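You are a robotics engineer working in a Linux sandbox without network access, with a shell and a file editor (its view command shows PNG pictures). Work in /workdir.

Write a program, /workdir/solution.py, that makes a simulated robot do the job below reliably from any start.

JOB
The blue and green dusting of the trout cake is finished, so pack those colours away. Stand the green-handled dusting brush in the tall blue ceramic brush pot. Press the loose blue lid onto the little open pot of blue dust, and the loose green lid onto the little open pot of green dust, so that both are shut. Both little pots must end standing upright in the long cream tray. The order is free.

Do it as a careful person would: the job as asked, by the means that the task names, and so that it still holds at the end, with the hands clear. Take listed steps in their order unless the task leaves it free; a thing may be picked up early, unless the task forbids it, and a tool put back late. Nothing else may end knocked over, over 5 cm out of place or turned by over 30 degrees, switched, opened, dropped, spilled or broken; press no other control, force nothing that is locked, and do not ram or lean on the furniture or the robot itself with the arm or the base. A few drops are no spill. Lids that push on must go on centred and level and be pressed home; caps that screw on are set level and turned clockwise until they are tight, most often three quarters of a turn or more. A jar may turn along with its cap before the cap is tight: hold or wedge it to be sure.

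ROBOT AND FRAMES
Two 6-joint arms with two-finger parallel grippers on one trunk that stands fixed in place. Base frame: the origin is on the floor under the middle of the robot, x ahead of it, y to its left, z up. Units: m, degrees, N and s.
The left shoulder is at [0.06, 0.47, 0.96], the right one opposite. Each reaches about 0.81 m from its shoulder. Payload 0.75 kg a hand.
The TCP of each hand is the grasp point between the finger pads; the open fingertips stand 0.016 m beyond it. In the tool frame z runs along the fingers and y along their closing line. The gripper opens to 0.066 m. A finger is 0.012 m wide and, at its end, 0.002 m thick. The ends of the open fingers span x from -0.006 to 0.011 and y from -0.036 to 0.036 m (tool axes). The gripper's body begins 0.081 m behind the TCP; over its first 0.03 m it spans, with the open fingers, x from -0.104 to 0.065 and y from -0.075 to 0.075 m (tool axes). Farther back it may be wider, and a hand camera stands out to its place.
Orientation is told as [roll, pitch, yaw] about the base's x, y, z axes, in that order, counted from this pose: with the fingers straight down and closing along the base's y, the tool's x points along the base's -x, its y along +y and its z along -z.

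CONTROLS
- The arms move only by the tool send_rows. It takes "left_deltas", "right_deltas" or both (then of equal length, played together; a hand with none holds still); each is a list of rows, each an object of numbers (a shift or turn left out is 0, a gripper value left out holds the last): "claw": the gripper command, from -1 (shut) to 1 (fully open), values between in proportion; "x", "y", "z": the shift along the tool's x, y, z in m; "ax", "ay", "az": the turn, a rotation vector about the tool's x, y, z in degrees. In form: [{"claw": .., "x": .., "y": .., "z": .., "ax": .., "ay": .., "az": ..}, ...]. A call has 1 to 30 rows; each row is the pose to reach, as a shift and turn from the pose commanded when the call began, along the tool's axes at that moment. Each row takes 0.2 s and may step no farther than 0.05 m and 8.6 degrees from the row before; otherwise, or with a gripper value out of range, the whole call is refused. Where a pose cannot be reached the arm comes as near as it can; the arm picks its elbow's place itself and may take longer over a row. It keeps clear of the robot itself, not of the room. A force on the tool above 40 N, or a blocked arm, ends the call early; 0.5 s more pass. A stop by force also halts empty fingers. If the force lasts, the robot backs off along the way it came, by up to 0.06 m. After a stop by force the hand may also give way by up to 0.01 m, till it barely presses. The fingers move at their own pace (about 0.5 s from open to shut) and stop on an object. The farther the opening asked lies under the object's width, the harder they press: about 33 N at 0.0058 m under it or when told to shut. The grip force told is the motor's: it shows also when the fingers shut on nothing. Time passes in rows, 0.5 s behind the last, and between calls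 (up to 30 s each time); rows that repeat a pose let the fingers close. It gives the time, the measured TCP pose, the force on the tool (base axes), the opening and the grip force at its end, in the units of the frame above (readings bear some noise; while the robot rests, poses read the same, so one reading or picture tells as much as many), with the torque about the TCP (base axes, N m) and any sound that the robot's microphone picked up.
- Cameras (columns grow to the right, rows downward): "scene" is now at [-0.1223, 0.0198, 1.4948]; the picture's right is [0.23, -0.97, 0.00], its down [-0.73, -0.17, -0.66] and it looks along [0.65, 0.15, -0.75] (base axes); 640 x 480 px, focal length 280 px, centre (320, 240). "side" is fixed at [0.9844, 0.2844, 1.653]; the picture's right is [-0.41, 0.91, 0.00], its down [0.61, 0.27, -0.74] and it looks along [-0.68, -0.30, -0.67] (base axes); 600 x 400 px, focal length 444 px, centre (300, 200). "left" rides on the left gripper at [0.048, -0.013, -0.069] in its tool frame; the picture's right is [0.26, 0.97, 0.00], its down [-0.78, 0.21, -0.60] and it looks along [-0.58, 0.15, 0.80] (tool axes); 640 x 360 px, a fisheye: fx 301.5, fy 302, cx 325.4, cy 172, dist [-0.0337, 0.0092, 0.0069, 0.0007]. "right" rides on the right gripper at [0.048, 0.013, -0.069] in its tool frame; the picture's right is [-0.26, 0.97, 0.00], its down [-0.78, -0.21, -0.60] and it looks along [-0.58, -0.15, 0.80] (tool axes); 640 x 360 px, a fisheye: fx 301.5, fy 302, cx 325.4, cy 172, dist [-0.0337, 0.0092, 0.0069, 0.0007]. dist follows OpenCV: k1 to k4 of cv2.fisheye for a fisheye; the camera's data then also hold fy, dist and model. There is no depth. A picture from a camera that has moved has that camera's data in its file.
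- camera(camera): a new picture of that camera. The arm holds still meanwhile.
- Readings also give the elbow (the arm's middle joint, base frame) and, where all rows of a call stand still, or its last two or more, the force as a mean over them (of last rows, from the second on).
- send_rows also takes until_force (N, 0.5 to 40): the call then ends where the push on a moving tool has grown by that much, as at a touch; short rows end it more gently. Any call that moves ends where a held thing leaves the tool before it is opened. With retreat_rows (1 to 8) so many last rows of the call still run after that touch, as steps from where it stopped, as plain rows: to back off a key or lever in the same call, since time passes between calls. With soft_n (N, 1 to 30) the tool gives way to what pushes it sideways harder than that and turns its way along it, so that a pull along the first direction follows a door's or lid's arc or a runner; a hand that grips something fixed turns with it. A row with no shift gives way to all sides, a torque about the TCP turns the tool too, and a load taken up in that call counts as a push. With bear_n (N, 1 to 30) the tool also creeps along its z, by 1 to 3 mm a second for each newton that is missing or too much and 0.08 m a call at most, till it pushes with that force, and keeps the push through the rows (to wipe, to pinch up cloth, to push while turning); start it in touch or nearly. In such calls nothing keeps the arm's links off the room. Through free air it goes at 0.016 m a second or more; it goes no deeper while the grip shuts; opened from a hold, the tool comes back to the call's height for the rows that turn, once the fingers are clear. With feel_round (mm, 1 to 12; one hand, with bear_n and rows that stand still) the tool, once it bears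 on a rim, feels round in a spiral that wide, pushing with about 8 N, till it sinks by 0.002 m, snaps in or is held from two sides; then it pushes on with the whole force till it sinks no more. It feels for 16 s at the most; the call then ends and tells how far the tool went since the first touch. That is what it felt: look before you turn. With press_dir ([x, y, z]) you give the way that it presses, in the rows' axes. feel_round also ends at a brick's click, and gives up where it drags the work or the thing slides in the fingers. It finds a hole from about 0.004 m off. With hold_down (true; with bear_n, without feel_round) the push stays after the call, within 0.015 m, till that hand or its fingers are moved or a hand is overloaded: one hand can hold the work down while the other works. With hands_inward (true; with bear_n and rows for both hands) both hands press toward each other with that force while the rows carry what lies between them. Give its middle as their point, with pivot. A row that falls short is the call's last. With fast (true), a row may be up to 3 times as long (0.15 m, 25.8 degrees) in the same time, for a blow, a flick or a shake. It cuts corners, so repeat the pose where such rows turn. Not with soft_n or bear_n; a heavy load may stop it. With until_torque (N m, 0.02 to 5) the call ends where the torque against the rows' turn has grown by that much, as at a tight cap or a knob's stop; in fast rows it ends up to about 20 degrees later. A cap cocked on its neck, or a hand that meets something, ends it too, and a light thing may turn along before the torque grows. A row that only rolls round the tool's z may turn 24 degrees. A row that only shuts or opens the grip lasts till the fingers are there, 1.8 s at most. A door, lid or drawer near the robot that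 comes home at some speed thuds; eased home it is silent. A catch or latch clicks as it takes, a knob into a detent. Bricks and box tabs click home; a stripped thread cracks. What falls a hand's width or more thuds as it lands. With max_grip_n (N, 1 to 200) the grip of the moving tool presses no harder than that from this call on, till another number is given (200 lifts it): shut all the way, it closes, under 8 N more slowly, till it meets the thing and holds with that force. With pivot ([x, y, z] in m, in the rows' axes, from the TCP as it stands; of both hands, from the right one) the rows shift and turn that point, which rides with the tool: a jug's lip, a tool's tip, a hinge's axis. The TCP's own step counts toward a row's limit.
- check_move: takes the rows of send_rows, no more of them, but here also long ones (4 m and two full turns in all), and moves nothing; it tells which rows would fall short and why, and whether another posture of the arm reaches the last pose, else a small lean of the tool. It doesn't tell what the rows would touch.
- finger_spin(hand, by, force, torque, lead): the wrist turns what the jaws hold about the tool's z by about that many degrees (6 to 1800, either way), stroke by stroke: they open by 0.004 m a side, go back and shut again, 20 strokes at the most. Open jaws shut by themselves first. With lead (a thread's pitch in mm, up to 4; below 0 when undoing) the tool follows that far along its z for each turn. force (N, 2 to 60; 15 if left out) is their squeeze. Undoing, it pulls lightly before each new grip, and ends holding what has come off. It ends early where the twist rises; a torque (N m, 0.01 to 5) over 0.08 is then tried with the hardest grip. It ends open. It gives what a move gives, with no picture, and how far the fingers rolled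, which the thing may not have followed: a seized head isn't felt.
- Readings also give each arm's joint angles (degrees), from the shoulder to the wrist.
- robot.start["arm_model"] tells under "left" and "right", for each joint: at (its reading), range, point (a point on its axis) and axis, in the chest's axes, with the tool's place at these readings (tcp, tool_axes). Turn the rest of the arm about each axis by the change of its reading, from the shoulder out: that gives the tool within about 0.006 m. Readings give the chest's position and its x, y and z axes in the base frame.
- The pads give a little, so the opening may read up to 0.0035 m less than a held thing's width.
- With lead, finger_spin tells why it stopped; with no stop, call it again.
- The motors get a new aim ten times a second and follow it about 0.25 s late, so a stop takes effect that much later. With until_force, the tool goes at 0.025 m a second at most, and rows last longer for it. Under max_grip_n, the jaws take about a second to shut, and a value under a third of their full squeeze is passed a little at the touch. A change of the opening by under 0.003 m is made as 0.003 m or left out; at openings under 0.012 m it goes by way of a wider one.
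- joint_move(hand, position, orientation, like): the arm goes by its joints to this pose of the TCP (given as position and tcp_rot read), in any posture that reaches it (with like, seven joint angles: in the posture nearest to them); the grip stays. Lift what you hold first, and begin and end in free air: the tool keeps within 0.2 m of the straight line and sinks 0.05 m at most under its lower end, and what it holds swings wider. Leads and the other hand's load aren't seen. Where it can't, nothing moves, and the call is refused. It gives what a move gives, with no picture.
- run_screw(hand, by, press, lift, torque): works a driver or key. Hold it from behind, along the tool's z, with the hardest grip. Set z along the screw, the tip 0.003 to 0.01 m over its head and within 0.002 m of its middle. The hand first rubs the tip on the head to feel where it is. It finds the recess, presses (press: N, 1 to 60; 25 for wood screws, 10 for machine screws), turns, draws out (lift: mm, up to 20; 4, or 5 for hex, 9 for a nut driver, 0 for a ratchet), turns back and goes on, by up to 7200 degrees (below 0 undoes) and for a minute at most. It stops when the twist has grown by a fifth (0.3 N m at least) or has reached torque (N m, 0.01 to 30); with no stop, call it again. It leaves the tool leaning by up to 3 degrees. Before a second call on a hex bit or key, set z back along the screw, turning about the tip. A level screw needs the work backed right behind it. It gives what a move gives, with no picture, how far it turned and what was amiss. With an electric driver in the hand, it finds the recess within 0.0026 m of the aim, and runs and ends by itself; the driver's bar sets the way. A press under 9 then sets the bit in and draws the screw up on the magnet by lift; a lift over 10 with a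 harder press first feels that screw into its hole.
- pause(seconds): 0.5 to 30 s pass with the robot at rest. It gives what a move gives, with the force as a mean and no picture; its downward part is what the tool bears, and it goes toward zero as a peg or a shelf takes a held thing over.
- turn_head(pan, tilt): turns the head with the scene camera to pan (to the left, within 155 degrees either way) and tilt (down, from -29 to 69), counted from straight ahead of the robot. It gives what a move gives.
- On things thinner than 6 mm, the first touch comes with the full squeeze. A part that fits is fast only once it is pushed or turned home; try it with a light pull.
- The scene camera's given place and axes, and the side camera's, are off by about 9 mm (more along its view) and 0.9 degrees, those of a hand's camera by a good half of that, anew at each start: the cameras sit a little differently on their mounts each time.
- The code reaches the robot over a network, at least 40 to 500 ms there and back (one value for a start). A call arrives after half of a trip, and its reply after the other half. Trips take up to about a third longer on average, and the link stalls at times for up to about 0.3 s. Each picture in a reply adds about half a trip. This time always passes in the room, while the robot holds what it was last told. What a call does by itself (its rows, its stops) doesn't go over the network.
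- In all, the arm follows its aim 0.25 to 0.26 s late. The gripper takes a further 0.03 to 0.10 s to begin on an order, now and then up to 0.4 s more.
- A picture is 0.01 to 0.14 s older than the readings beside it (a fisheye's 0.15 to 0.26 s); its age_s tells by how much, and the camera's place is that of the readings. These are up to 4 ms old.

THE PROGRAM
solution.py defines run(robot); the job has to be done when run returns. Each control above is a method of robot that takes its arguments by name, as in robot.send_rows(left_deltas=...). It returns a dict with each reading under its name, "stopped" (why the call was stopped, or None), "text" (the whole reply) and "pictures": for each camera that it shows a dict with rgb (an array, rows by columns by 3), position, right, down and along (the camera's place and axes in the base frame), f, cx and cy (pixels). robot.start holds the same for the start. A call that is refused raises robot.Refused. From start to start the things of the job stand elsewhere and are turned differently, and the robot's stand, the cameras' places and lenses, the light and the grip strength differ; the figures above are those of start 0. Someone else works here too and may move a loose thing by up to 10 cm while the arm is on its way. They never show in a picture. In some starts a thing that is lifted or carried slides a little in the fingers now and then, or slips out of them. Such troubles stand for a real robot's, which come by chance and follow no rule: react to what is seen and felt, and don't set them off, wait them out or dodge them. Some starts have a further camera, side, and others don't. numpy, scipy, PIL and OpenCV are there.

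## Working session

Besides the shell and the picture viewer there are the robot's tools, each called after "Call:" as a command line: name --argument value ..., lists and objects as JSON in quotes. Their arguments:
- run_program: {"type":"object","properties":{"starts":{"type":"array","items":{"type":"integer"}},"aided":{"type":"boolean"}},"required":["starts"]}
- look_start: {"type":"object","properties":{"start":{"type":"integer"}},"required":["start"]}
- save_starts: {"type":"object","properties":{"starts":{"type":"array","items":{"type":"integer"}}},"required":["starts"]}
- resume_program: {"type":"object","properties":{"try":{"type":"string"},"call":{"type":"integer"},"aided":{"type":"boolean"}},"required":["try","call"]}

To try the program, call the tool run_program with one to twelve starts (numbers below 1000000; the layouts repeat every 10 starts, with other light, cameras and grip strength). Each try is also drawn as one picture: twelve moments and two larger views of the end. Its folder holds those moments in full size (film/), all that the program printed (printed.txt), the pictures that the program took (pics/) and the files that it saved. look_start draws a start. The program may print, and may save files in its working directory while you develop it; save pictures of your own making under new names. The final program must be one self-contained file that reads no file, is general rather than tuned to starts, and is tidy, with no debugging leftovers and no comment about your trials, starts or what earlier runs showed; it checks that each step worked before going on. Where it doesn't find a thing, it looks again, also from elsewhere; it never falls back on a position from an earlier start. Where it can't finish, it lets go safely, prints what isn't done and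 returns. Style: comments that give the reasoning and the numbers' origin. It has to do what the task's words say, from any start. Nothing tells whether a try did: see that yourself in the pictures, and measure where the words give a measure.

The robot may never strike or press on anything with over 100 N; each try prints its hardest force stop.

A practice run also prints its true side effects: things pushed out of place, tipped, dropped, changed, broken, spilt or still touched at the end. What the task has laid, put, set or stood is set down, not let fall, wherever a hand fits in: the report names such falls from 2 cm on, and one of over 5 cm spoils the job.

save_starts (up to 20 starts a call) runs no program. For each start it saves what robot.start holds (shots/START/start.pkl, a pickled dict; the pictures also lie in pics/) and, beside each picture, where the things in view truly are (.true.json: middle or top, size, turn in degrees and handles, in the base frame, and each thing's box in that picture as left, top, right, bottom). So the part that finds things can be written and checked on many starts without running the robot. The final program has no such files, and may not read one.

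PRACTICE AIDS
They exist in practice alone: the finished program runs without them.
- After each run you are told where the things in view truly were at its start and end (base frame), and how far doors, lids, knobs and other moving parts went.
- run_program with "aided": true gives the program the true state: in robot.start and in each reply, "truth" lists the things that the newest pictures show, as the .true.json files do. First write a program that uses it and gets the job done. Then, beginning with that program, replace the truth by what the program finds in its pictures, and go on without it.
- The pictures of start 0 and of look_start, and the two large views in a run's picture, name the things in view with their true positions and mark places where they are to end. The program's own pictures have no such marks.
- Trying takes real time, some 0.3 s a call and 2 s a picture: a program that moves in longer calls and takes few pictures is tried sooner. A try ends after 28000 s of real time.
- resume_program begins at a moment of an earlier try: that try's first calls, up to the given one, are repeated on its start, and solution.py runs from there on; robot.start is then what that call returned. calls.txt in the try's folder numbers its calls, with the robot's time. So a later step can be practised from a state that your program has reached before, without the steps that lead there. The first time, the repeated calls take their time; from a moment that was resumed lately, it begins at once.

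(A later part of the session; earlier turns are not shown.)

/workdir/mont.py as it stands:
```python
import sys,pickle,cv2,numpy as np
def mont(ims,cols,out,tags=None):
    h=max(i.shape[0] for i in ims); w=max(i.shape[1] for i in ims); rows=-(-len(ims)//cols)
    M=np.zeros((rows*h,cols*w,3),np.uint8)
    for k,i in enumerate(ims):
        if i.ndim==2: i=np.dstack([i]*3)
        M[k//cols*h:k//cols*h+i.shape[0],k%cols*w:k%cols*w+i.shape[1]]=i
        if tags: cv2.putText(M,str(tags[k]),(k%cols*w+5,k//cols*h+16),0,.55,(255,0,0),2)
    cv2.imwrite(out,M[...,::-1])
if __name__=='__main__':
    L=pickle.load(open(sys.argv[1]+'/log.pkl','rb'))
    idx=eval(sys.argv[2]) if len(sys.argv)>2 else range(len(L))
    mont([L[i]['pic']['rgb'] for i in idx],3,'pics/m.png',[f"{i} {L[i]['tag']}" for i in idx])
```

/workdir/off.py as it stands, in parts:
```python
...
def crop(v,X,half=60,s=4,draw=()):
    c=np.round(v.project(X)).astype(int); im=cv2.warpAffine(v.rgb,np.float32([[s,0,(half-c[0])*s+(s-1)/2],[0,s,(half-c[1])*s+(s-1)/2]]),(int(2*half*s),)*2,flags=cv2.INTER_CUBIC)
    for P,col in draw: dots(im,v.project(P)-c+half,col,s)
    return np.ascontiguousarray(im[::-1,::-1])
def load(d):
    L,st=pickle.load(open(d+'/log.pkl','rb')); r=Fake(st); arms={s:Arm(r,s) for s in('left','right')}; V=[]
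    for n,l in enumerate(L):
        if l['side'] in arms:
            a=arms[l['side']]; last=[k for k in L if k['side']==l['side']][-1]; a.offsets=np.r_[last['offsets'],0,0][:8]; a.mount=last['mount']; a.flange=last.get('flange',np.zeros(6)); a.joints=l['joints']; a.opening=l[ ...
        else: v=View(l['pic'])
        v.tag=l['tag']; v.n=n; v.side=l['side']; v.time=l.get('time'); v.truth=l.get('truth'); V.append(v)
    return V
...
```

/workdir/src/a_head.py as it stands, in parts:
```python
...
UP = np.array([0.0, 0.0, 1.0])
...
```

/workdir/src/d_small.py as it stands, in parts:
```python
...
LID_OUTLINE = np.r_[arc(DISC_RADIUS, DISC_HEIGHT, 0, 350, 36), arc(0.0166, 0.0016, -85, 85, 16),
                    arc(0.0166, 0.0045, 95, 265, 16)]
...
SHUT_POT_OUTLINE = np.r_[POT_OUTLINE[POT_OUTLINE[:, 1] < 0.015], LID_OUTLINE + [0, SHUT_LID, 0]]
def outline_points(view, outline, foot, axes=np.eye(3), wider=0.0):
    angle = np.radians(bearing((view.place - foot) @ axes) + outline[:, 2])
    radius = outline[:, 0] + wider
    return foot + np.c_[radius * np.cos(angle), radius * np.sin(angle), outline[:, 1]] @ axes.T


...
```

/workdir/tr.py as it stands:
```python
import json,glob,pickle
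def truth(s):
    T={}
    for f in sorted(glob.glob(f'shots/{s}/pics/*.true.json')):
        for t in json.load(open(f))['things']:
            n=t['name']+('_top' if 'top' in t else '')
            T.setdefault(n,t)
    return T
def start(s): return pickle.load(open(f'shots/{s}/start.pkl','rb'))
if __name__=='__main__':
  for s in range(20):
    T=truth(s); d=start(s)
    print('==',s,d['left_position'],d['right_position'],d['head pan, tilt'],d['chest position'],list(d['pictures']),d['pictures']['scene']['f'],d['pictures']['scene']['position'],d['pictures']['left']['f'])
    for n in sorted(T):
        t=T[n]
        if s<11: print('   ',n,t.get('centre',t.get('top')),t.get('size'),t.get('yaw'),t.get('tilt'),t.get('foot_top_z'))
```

```bash
cd /workdir && sed -n '4,112p' runs/018_start0/printed.txt | sed 's/ D \[[^]]*\]//' | cut -c1-130
```

```text
top 0.8987655123228887 left [ 0.  -0.1  0.2  5.7 -0.6  2.   0.1 -0.1] [-1.8  0.7 -8.9 -0.2  0.1 -0.6]
board [631.0, 402.0, 946.8] 112.5 0.56
board [629.0, 405.0, 946.8] 112.5 0.49
jar [367.0, 10.0, 898.8] 0.71 view 6
tray [504.0, 144.0, 912.8] 93.5 0.53 view 6
  spot the blue open pot 0.2 [607.0, 170.0, 946.8] 0.82
  spot the green open pot 0.2 [575.0, 256.0, 946.8] 0.81
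  spot the blue lid 0.2 [633.0, 216.0, 946.8] 0.88
  spot the green lid 0.2 [525.0, 290.0, 946.8] 0.97
== shut green 63.1
  spot the green open pot 0.03 [579.0, 256.0, 946.8] 0.77
  fit the green open pot [576.7, 257.0, 947.9] 0.97 view 21
  spot the green lid 0.03 [527.0, 292.0, 946.8] 0.99
  fit the green lid [527.0, 291.3, 946.1] 0.97 view 24
plan [0.0149, 0.0, 22.5, -22.3987, 13.0, 0.0091, 0.007] [576.7, 257.0, 972.7]
take the green lid [0.4, 0.2, -0.0] 0.88 view 27
   touch [-0.9, -0.6, 0.1] 1.0
   touch [-0.2, -1.0, 0.1] 2.8
down t 104.2 [-0.2, -1.0, 0.1] F [5.0, -3.0, 10.0] w 0.0428 0.2
grip t 105.6 [0.0, 0.0, 0.0] F [2.0, -2.0, 9.0] w 0.0326 33.4
held [-1.5, 0.1, 0.3] 0.6 view 28
held [-0.7, -0.3, 0.5] [ 0.004 -0.021  1.   ] 0.56 view 29
  spot the green open pot 0.03 [584.7, 259.0, 946.8] 0.74
  fit the green open pot [580.4, 256.8, 947.0] 0.96 view 29
held [-0.0, -0.7, 0.6] [-0.001  0.     1.   ] 0.57 view 31
over [-0.1, -0.1, -0.0] 0.93
seat t 118.3 [0.9, -0.1, 1.9] F [-8.0, 3.0, 3.0] w 0.0324 33.1
     TRUE lid-pot [0.0, 0.0, 14.0] 4 pot [0.588, 0.278, 0.962] 1 1.7
held [-0.4, -0.6, 0.7] [0.004 0.004 1.   ] 0.67 view 32
over [2.7, 0.8, -0.0] 0.93
seat t 124.5 [0.8, -0.9, 2.6] F [-19.0, 8.0, -3.0] w 0.0324 33.0
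     TRUE lid-pot [1.9, 0.8, 15.0] 7 pot [0.589, 0.277, 0.962] 4 1.7
held [2.8, -1.0, -0.2] [-0.032  0.006  0.999] 0.46 view 33
over [2.4, 0.4, -0.0] 1.0
seat t 130.6 [1.9, -0.4, 3.2] F [-23.0, 10.0, -4.0] w 0.0322 32.7
     TRUE lid-pot [5.9, 1.3, 16.0] 7 pot [0.592, 0.277, 0.961] 0 2.2
held [-1.0, -0.5, 1.1] [ 0.05  -0.006  0.999] 0.67 view 34
over [1.7, 0.7, -0.0] 0.85
seat t 136.7 [1.3, -0.1, 2.1] F [-8.0, 3.0, 4.0] w 0.0326 33.6
     TRUE lid-pot [0.9, 0.4, 14.0] 6 pot [0.594, 0.277, 0.963] 5 2.4
held [3.8, -1.1, -0.3] [ 0.023 -0.     1.   ] 0.42 view 35
over [2.5, 1.2, -0.0] 0.97
seat t 142.8 [0.6, 1.5, 3.5] F [-18.0, 7.0, -2.0] w 0.0322 32.8
     TRUE lid-pot [3.3, 2.4, 17.0] 1 pot [0.598, 0.277, 0.961] 0 4.0
held [5.9, -5.1, -1.0] [-0.011  0.003  1.   ] 0.33 view 36
over [2.9, 1.0, -0.0] 1.0
seat t 148.9 [-0.5, -0.3, 3.6] F [-25.0, 9.0, -5.0] w 0.032 33.0
     TRUE lid-pot [6.2, 3.5, 17.0] 1 pot [0.601, 0.278, 0.961] 0 4.8
TROUBLE [0.6   0.258 0.988] is out of the left arm's reach
== shut green 163.9
  spot the green open pot 0.03 [595.1, 255.8, 946.8] 0.76
  fit the green open pot [587.8, 258.7, 947.3] 0.95 view 37
  spot the green lid 0.03 [529.0, 291.3, 946.8] 1.0
  fit the green lid [529.9, 291.3, 945.9] 0.94 view 40
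plan [0.0146, 0.0, 22.5, -21.812, 13.0, 0.0089, 0.007] [587.8, 258.7, 972.1]
take the green lid [0.2, 0.2, -0.0] 0.85 view 43
   touch [-0.3, 0.2, 0.3] 1.0
   touch [-0.3, 0.2, 0.3] 2.8
down t 193.0 [-0.3, 0.2, 0.3] F [-1.0, -0.0, 8.0] w 0.043 0.2
grip t 194.4 [0.0, 0.0, 0.0] F [1.0, -1.0, 9.0] w 0.032 33.3
held [-0.5, -0.1, 0.6] 0.52 view 44
held [-0.5, -0.2, 0.7] [0.009 0.007 1.   ] 0.64 view 45
  spot the green open pot 0.03 [589.8, 260.7, 946.8] 0.77
  fit the green open pot [591.3, 258.9, 946.6] 0.95 view 45
held [0.6, -0.6, 0.6] [ 0.047 -0.008  0.999] 0.65 view 47
over [-0.2, 0.1, -0.0] 0.93
seat t 207.2 [0.7, 0.8, 2.3] F [-4.0, 1.0, 6.0] w 0.032 33.0
     TRUE lid-pot [1.9, 0.7, 17.0] 0 pot [0.596, 0.281, 0.961] 0 4.2
held [0.6, -0.5, 0.8] [ 0.044 -0.007  0.999] 0.6 view 48
over [0.5, -0.1, -0.0] 0.93
seat t 213.3 [0.7, 0.1, -0.3] F [-16.0, 6.0, -0.0] w 0.032 32.9
     TRUE lid-pot [0.4, -0.9, 15.0] 2 pot [0.599, 0.281, 0.961] 1 4.5
press 8 t 215.3 [0.7, 0.2, -0.4] F [-2.0, 1.0, 10.0] w 0.032 33.2
press 14 t 217.3 [0.4, 0.4, -1.5] F [5.0, -2.0, 17.0] w 0.032 32.3 heard: snap
== stow green 223.0
board [632.0, 408.0, 946.8] 117.5 0.42
board [631.0, 411.0, 946.8] 117.5 0.36
tray [501.0, 144.0, 912.8] 94.5 0.61 view 49
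  spot the green shut pot 0.03 [593.6, 258.8, 946.8] 0.75
  fit the green shut pot [595.6, 258.9, 945.8] 0.74 view 52
plan [0.0237, 0.0, -21.5064, -31.7119, 16.0, 0.01, 0.01] [479.7, 210.5, 920.8]
take the green shut pot [-1.1, 0.1, -0.0] 0.65 view 55
down t 254.6 [0.1, 0.1, 20.5] F [3.0, -2.0, 7.0] w 0.043 0.1
grip t 256.4 [0.0, 0.0, 0.0] F [1.0, -1.0, 5.0] w 0.0322 32.6
held [5.0, -0.1, 18.7] 0.77 view 56
held [4.6, 0.0, 18.8] [-0.04   0.008  0.999] 0.81 view 57
held [3.4, -0.7, 19.2] [ 0.035 -0.006  0.999] 0.54 view 58
   touch [-0.2, -0.2, 0.1] 1.0
   touch [-0.2, -0.2, -0.2] 2.8
set t 266.8 [-0.2, -0.2, -0.2] F [-10.0, 6.0, 2.0] w 0.0322 32.5
     TRUE lid-pot [0.0, 0.0, 14.0] 0 pot [0.485, 0.23, 0.917] 0 5.0
  spot the green shut pot 0.03 [477.7, 212.5, 901.8] 0.51
  fit the green shut pot [476.9, 211.9, 898.1] 0.55 view 59
== shut blue 280.6
  spot the blue open pot 0.03 [627.0, 172.0, 946.8] 0.87
  fit the blue open pot [632.4, 172.5, 946.7] 0.79 view 62
  spot the blue lid 0.03 [651.0, 222.0, 946.8] 0.96
  fit the blue lid [651.7, 221.9, 946.2] 0.88 view 65
plan [0.0024, 0.0, -12.5, -27.4542, 43.0, -0.0003, 0.007] [632.4, 172.5, 971.5]
take the blue lid [-0.7, 0.5, 0.0] 0.78 view 68
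   touch [-0.1, -0.7, 0.9] 1.0
down t 310.0 [-0.1, -0.7, 0.9] F [-5.0, 2.0, 4.0] w 0.043 0.0
grip t 311.4 [0.0, 0.0, 0.0] F [2.0, -2.0, 6.0] w 0.032 32.8
held [-0.2, 0.3, 1.4] 0.5 view 69
held [0.4, -0.1, 1.1] [-0.043  0.045  0.998] 0.8 view 70
  spot the blue open pot 0.03 [632.4, 172.5, 946.8] 0.9
  fit the blue open pot [633.1, 172.9, 946.4] 0.89 view 70
held [2.1, -1.0, -0.2] [-0.008  0.009  1.   ] 0.63 view 72
over [-0.6, -0.2, 0.0] 0.9
```

```bash
cd /workdir && cat > t7.py <<'E'
from off import *
V=load('runs/018_start0'); ims=[]; tags=[]
for n,h in((28,[-1.5,.1,.3]),(29,[-.7,-.3,.5]),(30,[-.7,-.3,.5]),(31,[-.7,-.3,.5]),(33,[-.7,-.3,.5]),(69,[-.2,.3,1.4]),(70,[.4,-.1,1.1]),(72,[.4,-.1,1.1])):
    v=V[n]; g=v.tip+v.tool@h/1e3; ims.append(crop(v,g,75,3,[(outline_points(v,LID_OUTLINE,g),(255,0,0))])); tags.append(n)
for n,g in((52,[595.6,258.9,945.8]),(54,[595.6,258.9,945.8]),(59,[476.9,211.9,898.1]),(61,[476.9,211.9,898.1]),(83,[633,172.6,946]),(85,[633,172.6,946]),(90,[484.7,155,901.8]),(92,[484.7,155,901.8])):
    v=V[n]; g=np.array(g)/1e3; ims.append(crop(v,g+UP*.015,56,4,[(outline_points(v,SHUT_POT_OUTLINE,g),(255,0,0))])); tags.append(n)
mont(ims,4,'pics/m.png',tags)
E
python3 t7.py
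```

```text
(no output)
```

View /workdir/pics/m.png

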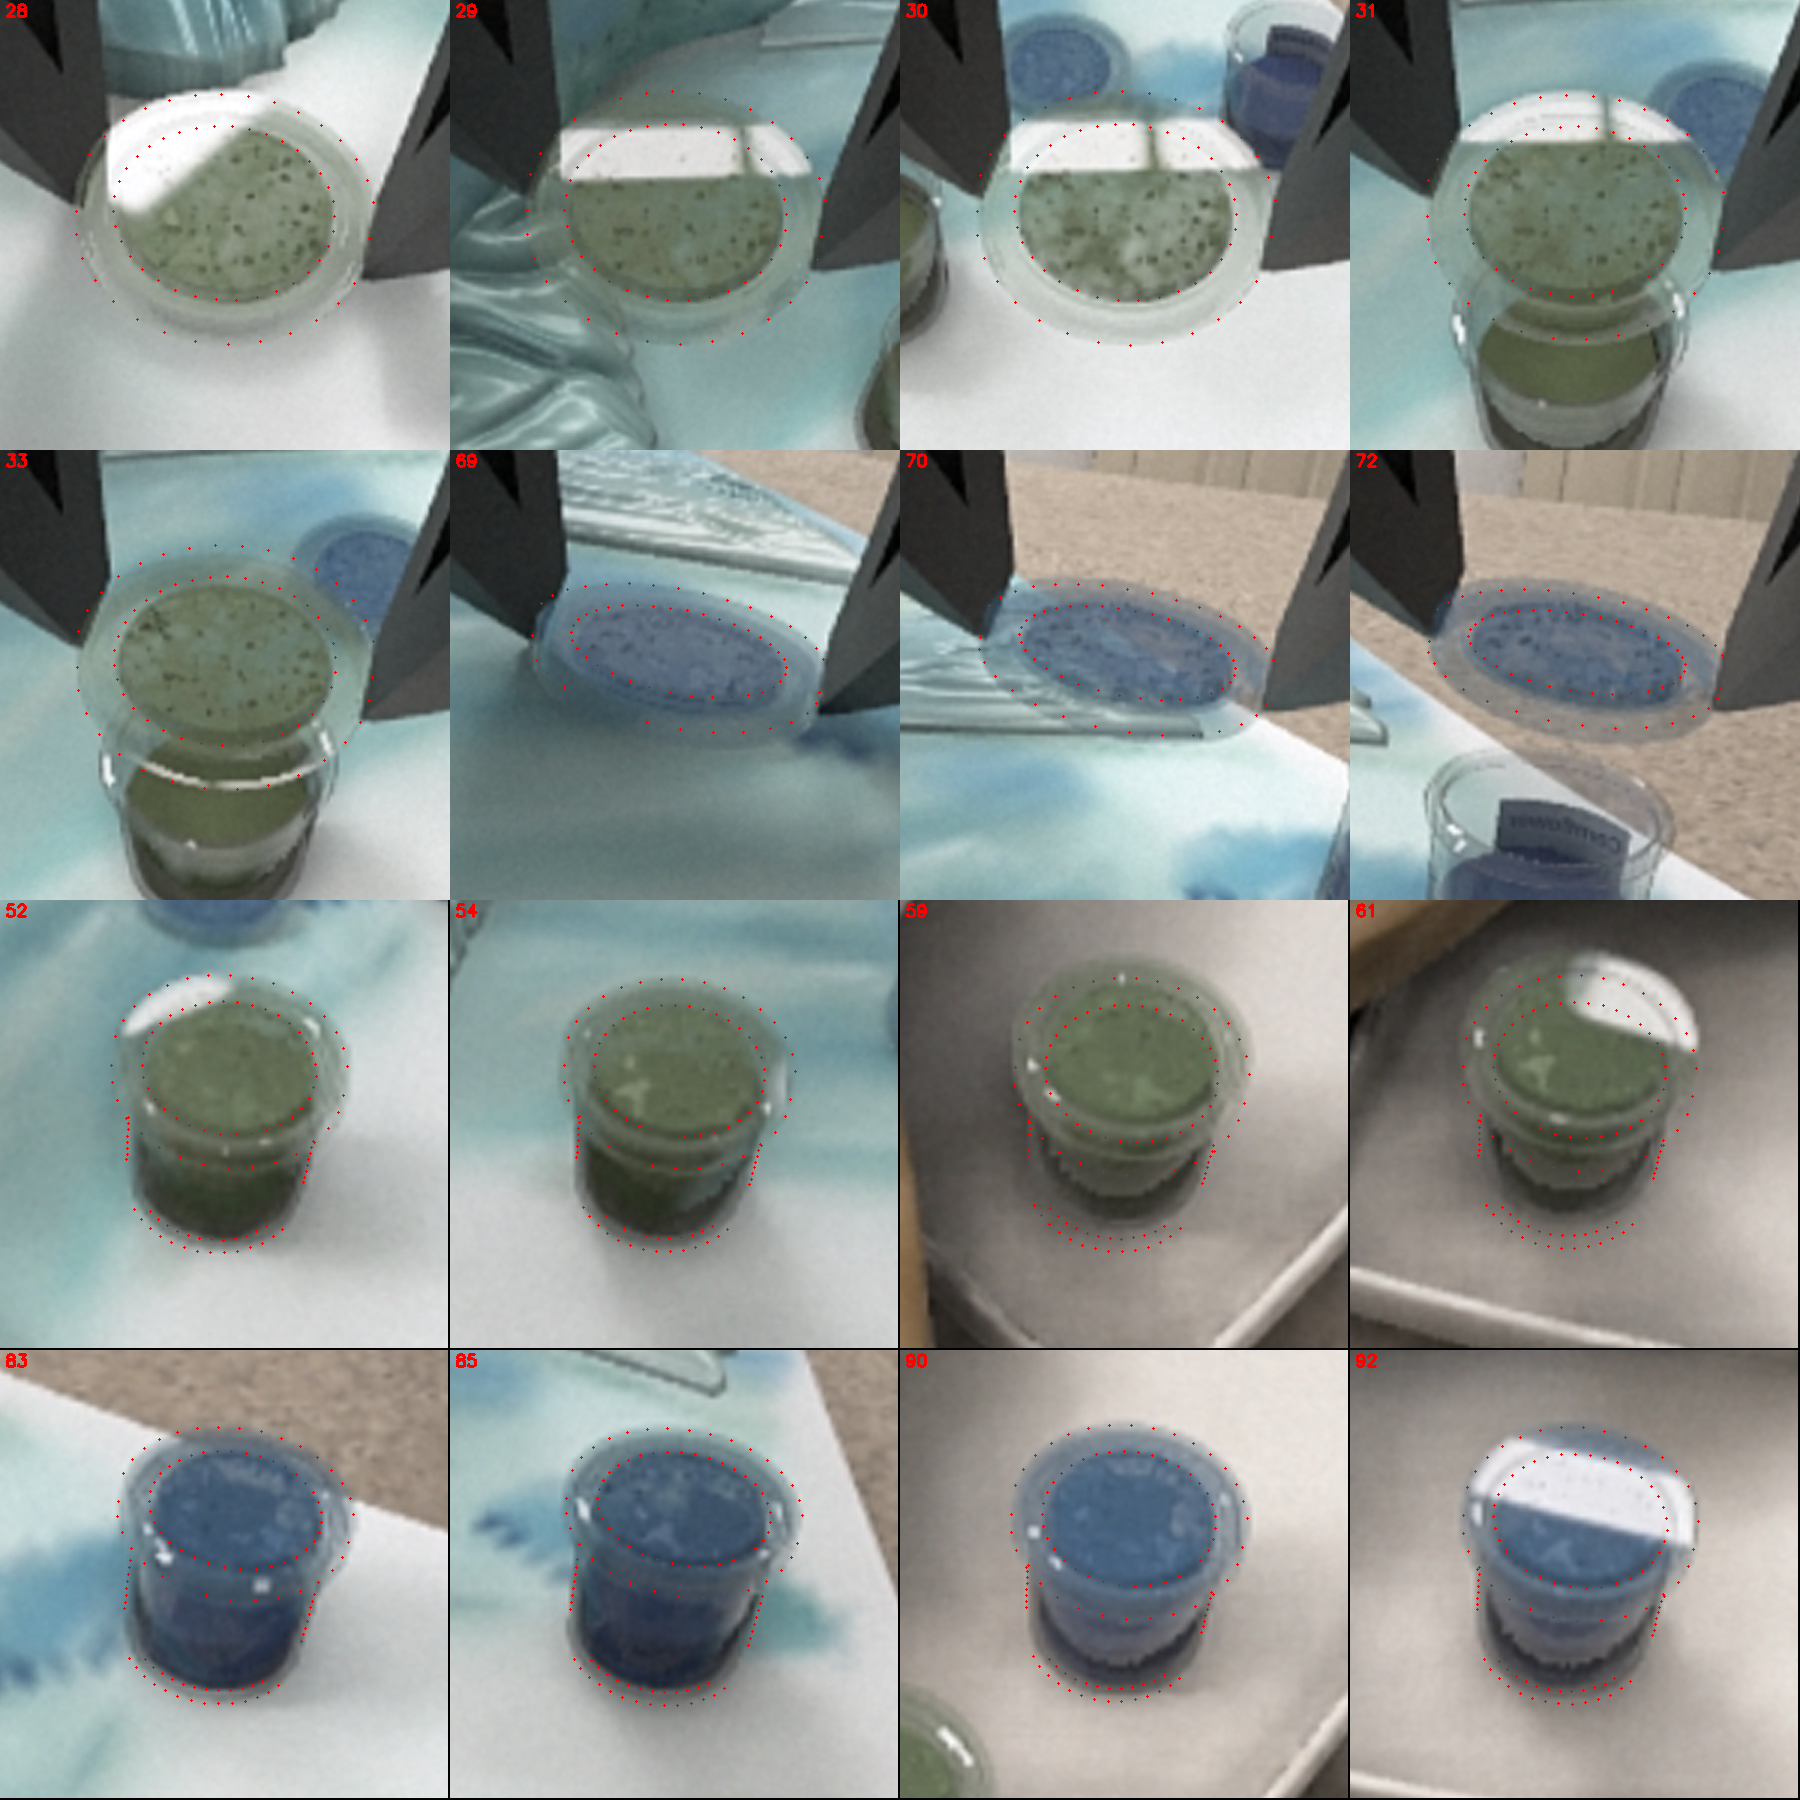

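```bash
cd /workdir && cat mk && ls src && wc -l src/*.py dev.py off.py && cat ed.py
```

```text
#!/bin/bash
# ./mk [exp.py] : dev build ; ./mk final : clean build (drops lines that end in #dev)
cd /workdir
if [ "$1" = final ]; then cat src/*.py | grep -v '#dev$' > solution.py; else cat src/*.py $1 dev.py > solution.py; fi
python3 -m py_compile solution.py && wc -l solution.py
a_head.py
b_arm.py
c_calib.py
d_small.py
e_big.py
f_bench.py
g_job.py
  135 src/a_head.py
  271 src/b_arm.py
  158 src/c_calib.py
  113 src/d_small.py
  129 src/e_big.py
  233 src/f_bench.py
  350 src/g_job.py
   36 dev.py
   50 off.py
 1475 total
def sub(f,*pairs):
    f=__import__('glob').glob('/workdir/src/'+f+'_*.py')[0] if len(f)==1 else f
    s=open(f).read()
    for a,b in zip(pairs[::2],pairs[1::2]):
        if isinstance(a,tuple):
            i=s.index(a[0]); j=s.index(a[1],i) if a[1] else len(s); s=s[:i]+b+s[j:]
        else:
            assert s.count(a)==1,(f,a,s.count(a)); s=s.replace(a,b)
    open(f,'w').write(s)
```

```bash
cd /workdir && cat src/a_head.py src/b_arm.py
```

```text
"""Pack away the blue and green cake dust: lids on, pots into the tray, brush into its pot."""
import copy
import itertools

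import cv2
import numpy as np
from scipy import ndimage
from scipy.optimize import least_squares
from scipy.spatial.transform import Rotation as Rot

UP = np.array([0.0, 0.0, 1.0])
TOP_GUESS = 0.90          # a kitchen worktop's height; the hand's camera measures it properly


class Trouble(Exception):
    """A step did not work out; the caller looks again and decides what to do."""


def unit(v):
    return v / (np.linalg.norm(v, axis=-1, keepdims=True) + 1e-12)


def heading(degrees):
    return np.array([np.cos(np.radians(degrees)), np.sin(np.radians(degrees)), 0.0])


def bearing(v):
    return np.degrees(np.arctan2(v[1], v[0]))


def wrapped(degrees, period=360):
    return (degrees + period / 2) % period - period / 2


def apart(a, b):
    """Distance as seen from above."""
    return np.linalg.norm((np.asarray(a) - b)[..., :2], axis=-1)


def at_height(p, z):
    return np.array([p[0], p[1], z])


def turn(axis, degrees):
    return Rot.from_rotvec(unit(np.asarray(axis, float)) * np.radians(degrees)).as_matrix()


def ring(n):
    """n level unit vectors, evenly round the compass."""
    return np.array([heading(a) for a in np.arange(n) * 360.0 / n])


def square_grid(centre, half, step):
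    """Level grid of points round centre, indexed [x, y]."""
    t = np.arange(-round(half / step), round(half / step) + 1) * step
    return centre + np.stack(np.meshgrid(t, t, [0.0], indexing="ij"), -1)[:, :, 0]


def tamed(residuals):
    """Residuals (in sigmas) whose pull fades beyond about two sigmas, so outliers do no harm."""
    return residuals / np.sqrt(1 + residuals ** 2 / 4)


FINGERS_DOWN = np.diag([-1.0, 1.0, -1.0])


def hand_axes(yaw, lean):
    """Tool axes with a level closing line and the fingers leaning forward, towards yaw."""
    return turn(UP, yaw) @ turn([0, 1, 0], -lean) @ FINGERS_DOWN


# ---------------------------------------------------------------------------- pictures

class View:
    """A picture with the place and the axes (columns: right, down, along) of its camera."""

    def __init__(self, picture):
        self.rgb = np.asarray(picture["rgb"])
        self.focal = np.array([picture["f"], picture.get("fy", picture["f"])])
        self.middle = np.array([picture["cx"], picture["cy"]])
        self.dist = np.r_[picture["dist"][::-1], 1.0] if picture.get("model") == "fisheye" else None
        self.place = np.array(picture["position"], float)
        self.axes = Rot.from_matrix(np.transpose([picture[k] for k in ("right", "down", "along")])).as_matrix()
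        self.clear = np.ones(self.rgb.shape[:2], np.float32)  # 0 where the hand hides the room
        self.joints = self.opening = None
        # Logarithms make contrasts and colour differences independent of the exposure.
        self.log = np.log(cv2.GaussianBlur(self.rgb.astype(np.float32), (0, 0), 0.7) + 8)

    def project(self, points):
        x = (np.asarray(points) - self.place) @ self.axes
        if self.dist is None:
            return self.middle + self.focal * x[..., :2] / np.maximum(x[..., 2:], 1e-6)
        r = np.linalg.norm(x[..., :2], axis=-1, keepdims=True) + 1e-12
        angle = np.arctan2(r, x[..., 2:])
        return self.middle + self.focal * x[..., :2] / r * angle * np.polyval(self.dist, angle ** 2)

    def own_rays(self, pixels):
        """Unit rays through pixels, in the camera's axes."""
        x = (np.asarray(pixels, float) - self.middle) / self.focal
        r = np.linalg.norm(x, axis=-1, keepdims=True) + 1e-12
        angle = np.arctan(r)
        if self.dist is not None:
            for _ in range(8):
                angle = r / np.polyval(self.dist, angle ** 2)
        return np.concatenate([x / r * np.sin(angle), np.cos(angle)], -1)

    def rays(self, pixels):
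        return self.own_rays(pixels) @ self.axes.T

    def on_level(self, pixels, z):
        d = self.rays(pixels)
        return self.place + d * (z - self.place[2]) / np.minimum(d[..., 2:], -1e-3)

    def sees(self, points):
        return sample(self.clear, self.project(points), cv2.BORDER_CONSTANT) > 0.99


def sample(image, pixels, border=cv2.BORDER_REPLICATE):
    """Bilinear values of an image at an array of (column, row)."""
    flat = np.clip(pixels, -9, 9999).reshape(-1, 2).astype(np.float32)
    padded = np.pad(flat, ((0, -len(flat) % 256), (0, 0))).reshape(-1, 256, 2)  # remap wants a 2-D map
    values = cv2.remap(image, padded, None, cv2.INTER_LINEAR, borderMode=border)
    return values.reshape((-1,) + image.shape[2:])[:len(flat)].reshape(np.shape(pixels)[:-1] + image.shape[2:])


def rising_edges(image, pixels, normals, reach):
    """Where, within reach px along each normal, the image rises most; and by how much in 2 px."""
    t = np.arange(-reach - 1, reach + 1.01, 0.25)
    profile = sample(image, pixels[:, None] + normals[:, None] * t[:, None])
    rise, t = profile[:, 8:] - profile[:, :-8], t[4:-4]
    most = rise.max(1, keepdims=True)
    weight = np.clip(rise - most / 2, 0, None) * (abs(t - t[rise.argmax(1), None]) < 2)
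    return pixels + normals * (weight @ t / (weight.sum(1) + 1e-9))[:, None], most[:, 0]


# ---------------------------------------------------------------------------- the arm

MOVING = [0, 1, 3, 4, 5, 6]             # the third of the seven joints that are read is locked
SHOULDER, ELBOW = 1, 2
OPEN = 0.066
TIP = np.array([0.0065, 0.0, 0.0163])   # from the TCP to the fingers' corner that is lowest when they lean
WRIST_TO_TIP = 0.216
# A nearly straight arm turns joint friction into a force reading close to the 40 N stop.
LEAST_ELBOW = np.radians(40)
STIFFNESS = np.array([200, 265, 420, 60, 75, 60])  # N m a radian, from how far each motor yields


def shares(steps, radians):
    """Parts of a way, in at least so many steps of at most 6 degrees, slowing towards its end."""
    count = int(max(steps, np.degrees(radians) / 6)) + 1
    return np.r_[np.arange(1, count), count - 0.4, count - 0.1, count] / count


def poised(axes):
    """The axes with which to wait over a pose: tilted by 3 degrees.

    Small corrections stick and slip by millimetres. From there every joint has some way
    to slide, and one steady descent ends within half a millimetre.
    """
    return turn(np.cross(axes[:, 1], UP) - axes[:, 1], 3.2) @ axes


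class Arm:
    """Drives the fingertips to true poses, in spite of joint offsets, sag and friction."""

    def __init__(self, robot, side):
        self.robot, self.side = robot, side
        model = robot.start["arm_model"][side]
        chest = np.array(robot.start["chest position"])
        self.home = np.radians(model["at"])[MOVING]
        self.limits = np.radians(model["range"])[MOVING] + np.radians([3, -3])
        self.limits[ELBOW, 0] = LEAST_ELBOW
        self.pivots = np.array(model["point"])[MOVING] + chest
        self.hinges = unit(np.array(model["axis"])[MOVING])
        self.home_tcp = np.array(model["tcp"]) + chest
        self.home_axes = Rot.from_matrix(np.transpose(model["tool_axes"])).as_matrix()
        self.shoulder = self.pivots[SHOULDER]
        self.offsets = np.zeros(8)      # true joint angles minus the read ones; the hand's tilts on the wrist
        self.mount = np.zeros(6)        # the camera's shift (mm) and turn (degrees) on its mount
        self.learnt = np.zeros((2, 6))  # corrections to lead(), for falling and rising angles
        self.ways = np.ones(6, int)     # 1 where a joint's angle last rose, 0 where it fell
        self.snapped = False
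        self.read(robot.start)
        self.aim = self.joints.copy()
        self.aim_known = False

    # Kinematics

    def chain(self, joints):
        """TCP, tool axes and the TCP's Jacobian at these joint angles."""
        axes, shift, pivots, hinges = np.eye(3), np.zeros(3), [], []
        turns = Rot.from_rotvec(self.hinges * (joints - self.home)[:, None]).as_matrix()
        for pivot, hinge, rotation in zip(self.pivots, self.hinges, turns):
            pivots.append(axes @ pivot + shift)
            hinges.append(axes @ hinge)
            shift = shift + axes @ (pivot - rotation @ pivot)
            axes = axes @ rotation
        tcp = axes @ self.home_tcp + shift
        return tcp, axes @ self.home_axes, np.c_[np.cross(hinges, tcp - np.array(pivots)), hinges].T

    def true_pose(self, joints):
        """The same for the fingertips, where they truly are at these readings."""
        tcp, axes, jacobian = self.chain(joints + self.offsets[:6])
        jacobian[:3] += np.cross(jacobian[3:].T, axes @ TIP).T
        return tcp + axes @ TIP, axes @ Rot.from_rotvec([*self.offsets[6:], 0]).as_matrix(), jacobian

    def solve(self, tip, axes, near=None):
        """Readings that put the fingertips at this pose, or None if it is out of reach."""
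        if np.linalg.norm(tip - axes[:, 2] * WRIST_TO_TIP - self.shoulder) > 0.6:  # both links: 0.606 m
            return None
        if near is None:
            # Elbow up and wrist bent down, facing the goal.
            swing = np.radians(self.towards(tip) - self.towards(self.home_tcp)) * self.hinges[0, 2]
            roll = wrapped(bearing(axes[:, 1]) - 90 - self.towards(tip))
            near = np.r_[self.home[0] + swing, np.radians([15, 80, 0, 70, roll])]
        joints = near.copy()
        for _ in range(40):
            at, at_axes, jacobian = self.true_pose(joints)
            miss = np.r_[tip - at, Rot.from_matrix(axes @ at_axes.T).as_rotvec()]
            if abs(miss).max() < 1e-5:
                inside = np.all((joints > self.limits[:, 0]) & (joints < self.limits[:, 1]))
                return joints if inside and joints[4] > np.radians(12) else None  # straight wrist: singular
            step = np.linalg.solve(jacobian.T @ jacobian + 1e-6 * np.eye(6), jacobian.T @ miss)
            joints += step * min(1.0, 0.5 / abs(step).max())
        return None

    def towards(self, point):
        return bearing(point - self.shoulder)

    def raised(self, joints, height):
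        """The hand works at the shoulder's height, so that joint alone lifts it, and always can."""
        return joints - np.eye(6)[SHOULDER] * height / apart(self.chain(joints)[0], self.shoulder)

    def swing(self, start, goal, step):
        """Joint angles on the direct way between two postures."""
        length = np.linalg.norm(self.chain(goal)[0] - self.chain(start)[0])
        return [start + (goal - start) * share for share in shares(length / step, abs(goal - start).max())]

    # Readings

    def read(self, reply):
        """Blend the joint angles (told to 0.1 degrees) with the pose (told to 0.1 mm)."""
        told = {key[len(self.side) + 1:]: value for key, value in reply.items() if key.startswith(self.side + "_")}
        joints = np.radians(told["joint angles"])[MOVING]
        tcp, axes, jacobian = self.chain(joints)
        read_axes = Rot.from_euler("xyz", told["tcp_rot"], degrees=True).as_matrix() @ FINGERS_DOWN
        miss = np.r_[told["position"] - tcp, Rot.from_matrix(read_axes @ axes.T).as_rotvec()]
        weight = np.repeat([np.radians(0.1) / 0.0003, 1.0], 3)
        self.joints = joints + np.linalg.lstsq(np.r_[jacobian * weight[:, None], np.eye(6)],
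                                               np.r_[miss * weight, np.zeros(6)], rcond=None)[0]
        self.opening = told["gripper_width"]
        self.force = np.array(told.get("mean force", told["force"]))
        self.reply = reply
        self.snapped |= "snap" in reply.get("text", "")

    @property
    def tip(self):
        return self.true_pose(self.joints)[0]

    @property
    def axes(self):
        return self.true_pose(self.joints)[1]

    # Moving

    def lead(self, joints, ways):
        """How far each motor's aim must lie from an angle for the joint to slide just up to it.

        The degrees are aim minus reading at rest, for either way of turning. The shoulder's
        grow with the lever (m) of the hand's weight, which acts 0.13 m behind the TCP.
        """
        tcp, axes, _ = self.chain(joints)
        lever = apart(tcp - 0.13 * axes[:, 2], self.shoulder)
        table = np.radians([[-0.12, -0.05 - 5.1 * lever, -0.93, -0.2, -0.35, -0.2],
                            [0.17, 0.25 - 0.9 * lever, 0.05, 0.2, 0.25, 0.2]])
        return (table + self.learnt)[ways, np.arange(6)]

    def send(self, aims, **options):
        """Play motor aims as rows, split where a step would pass a row's 0.05 m or 8.6 degrees."""
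        steps = []
        for aim in aims:
            last = steps[-1] if steps else self.aim
            (a, a_axes, _), (b, b_axes, _) = self.chain(last), self.chain(aim)
            angle = np.degrees(Rot.from_matrix(a_axes.T @ b_axes).magnitude())
            steps += list(np.linspace(last, aim, int(max(np.linalg.norm(b - a) / 0.04, angle / 7.5)) + 2)[1:])
        for first in range(0, len(steps), 30):
            tcp, axes, _ = self.chain(self.aim)
            rows = []
            for aim in steps[first:first + 30]:
                to, to_axes, _ = self.chain(aim)
                delta = np.r_[(to - tcp) @ axes, Rot.from_matrix(axes.T @ to_axes).as_rotvec(degrees=True)]
                rows.append(dict(zip(("x", "y", "z", "ax", "ay", "az"), delta.tolist())))
            self.read(self.robot.send_rows(**{self.side + "_deltas": rows}, **options))
            self.aim = aim
            if self.reply["stopped"]:
                self.lose_aim()
                raise Trouble(f"the {self.side} arm was stopped: {self.reply['stopped']}")

    def lose_aim(self):
        """The robot has changed its aim by itself; guess it until it can be set again."""
        self.aim, self.aim_known = self.joints.copy(), False

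    def set_aim(self):
        """Rows are relative to an aim that is never told; joint_move sets it outright (free air only)."""
        aim = self.joints + (self.lead(self.joints, 0) + self.lead(self.joints, 1)) / 2
        tcp, axes, _ = self.chain(aim)
        angles = Rot.from_matrix(axes @ FINGERS_DOWN).as_euler("xyz", degrees=True)
        try:
            self.read(self.robot.joint_move(hand=self.side, position=tcp.tolist(), orientation=angles.tolist(),
                                            like=np.insert(np.degrees(aim), 2, 0.0).tolist()))
        except self.robot.Refused:
            return
        self.aim, self.aim_known = aim, not self.reply["stopped"]

    def follow(self, path, learn):
        """Run through joint angles, each motor leading in the way that its joint has to turn."""
        aims, anchor, aim, start = [], self.joints.copy(), self.aim, self.joints
        for joints in path:
            moves = abs(joints - anchor) > np.radians(0.03)
            self.ways = np.where(moves, joints > anchor, self.ways)
            anchor = np.where(moves, joints, anchor)
            aim = np.where(moves, joints + self.lead(joints, self.ways), aim)
            aims.append(aim)
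        self.send(aims + [aim] * 2)  # the hand's pictures are 0.25 s old, so it must have rested that long
        # Joints stick and slip by some tenths of a degree, so only part of each miss is learnt.
        turned = abs(anchor - start) > np.radians(0.1)
        miss = np.clip(anchor - self.joints, -0.015, 0.015)
        self.learnt[self.ways, np.arange(6)] += 0.35 * miss * turned * (learn and self.aim_known)
        self.learnt = np.clip(self.learnt, -0.018, 0.018)

    def line(self, tip, axes, step):
        """Joint angles along the straight way to a pose; None if out of reach."""
        joints = self.joints
        at, at_axes, _ = self.true_pose(joints)
        swing = Rot.from_matrix(axes @ at_axes.T).as_rotvec()
        path = []
        for share in shares(np.linalg.norm(tip - at) / step, np.linalg.norm(swing)):
            joints = self.solve(at + (tip - at) * share, Rot.from_rotvec(swing * share).as_matrix() @ at_axes, joints)
            if joints is None:
                return None
            path.append(joints)
        return path

    def move(self, tip, axes, step=0.02, learn=True):
        """Go to a pose: in a straight line, or by the joints where the line leaves the arm's reach."""
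        path = self.line(tip, axes, step)
        if path is None:
            goal = self.solve(tip, axes)
            if goal is None:
                raise Trouble(f"{np.round(tip, 3)} is out of the {self.side} arm's reach")
            path = self.swing(self.joints, goal, step)
        self.follow(path, learn)

    def descend(self, tip, axes, beyond=0.0):
        """The arm is soft (about 1 N a mm), so an aim some mm beyond a surface makes a light touch."""
        self.move(tip - UP * beyond, axes, 0.005, learn=not beyond)

    def touch_down(self, tip, axes):
        """Descend to a pose and on, by up to 10 mm, until the hand stays behind its aim."""
        for beyond in np.arange(0.001, 0.011, 0.0018):
            self.descend(tip, axes, beyond)
            print('   touch', mm(self.tip - tip), mm(beyond)) #dev
            if self.tip[2] - tip[2] + beyond > 0.0014:
                return
        raise Trouble("there is no surface where one was seen")

    def push(self, joints, newtons):
        """Push straight down from these joint angles: each motor takes just its share of the load."""
        slack = (self.lead(joints, 0) + self.lead(joints, 1)) / 2
        slack[SHOULDER] = self.lead(joints, 1)[SHOULDER]
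        aim = joints + slack - self.true_pose(joints)[2][2] * newtons / STIFFNESS
        self.send(list(np.linspace(self.aim, aim, 6)[1:]) + [aim] * 2)

    def grip(self, opening, force=200):
        row = {"claw": float(np.clip(2 * opening / OPEN - 1, -1, 1))}
        self.read(self.robot.send_rows(**{self.side + "_deltas": [row] * 3}, max_grip_n=force))

    # The hand's camera

    def camera_on_tool(self, mount):
        """The camera's axes and place in the tool frame: as the data sheet has them, plus mount."""
        s = 1 if self.side == "left" else -1
        told = [[0.256 * s, 0.9667, 0.0], [-0.7757, 0.2054 * s, -0.5967], [-0.5769, 0.1527 * s, 0.8024]]
        axes = Rot.from_rotvec(mount[3:], degrees=True) * Rot.from_matrix(np.transpose(told))
        return axes.as_matrix(), np.array([0.0474, -0.01285 * s, -0.0688]) + mount[:3] / 1000

    def locate(self, view):
        """Give a picture the camera's pose at the joint readings that go with it."""
        tip, axes, _ = self.true_pose(view.joints)
        camera_axes, place = self.camera_on_tool(self.mount)
        view.axes, view.place = axes @ camera_axes, tip + axes @ (place - TIP)
        return view

    def carried(self, view):
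        """An earlier picture as if it were taken now, which is true of what the hand holds."""
        view = copy.copy(view)
        view.joints = self.joints
        return self.locate(view)

    def look(self):
        view = View(self.robot.camera(camera=self.side)["pictures"][self.side])
        view.joints, view.opening = self.joints, self.opening
        mask_fingers(self, view)
        return self.locate(view)
```

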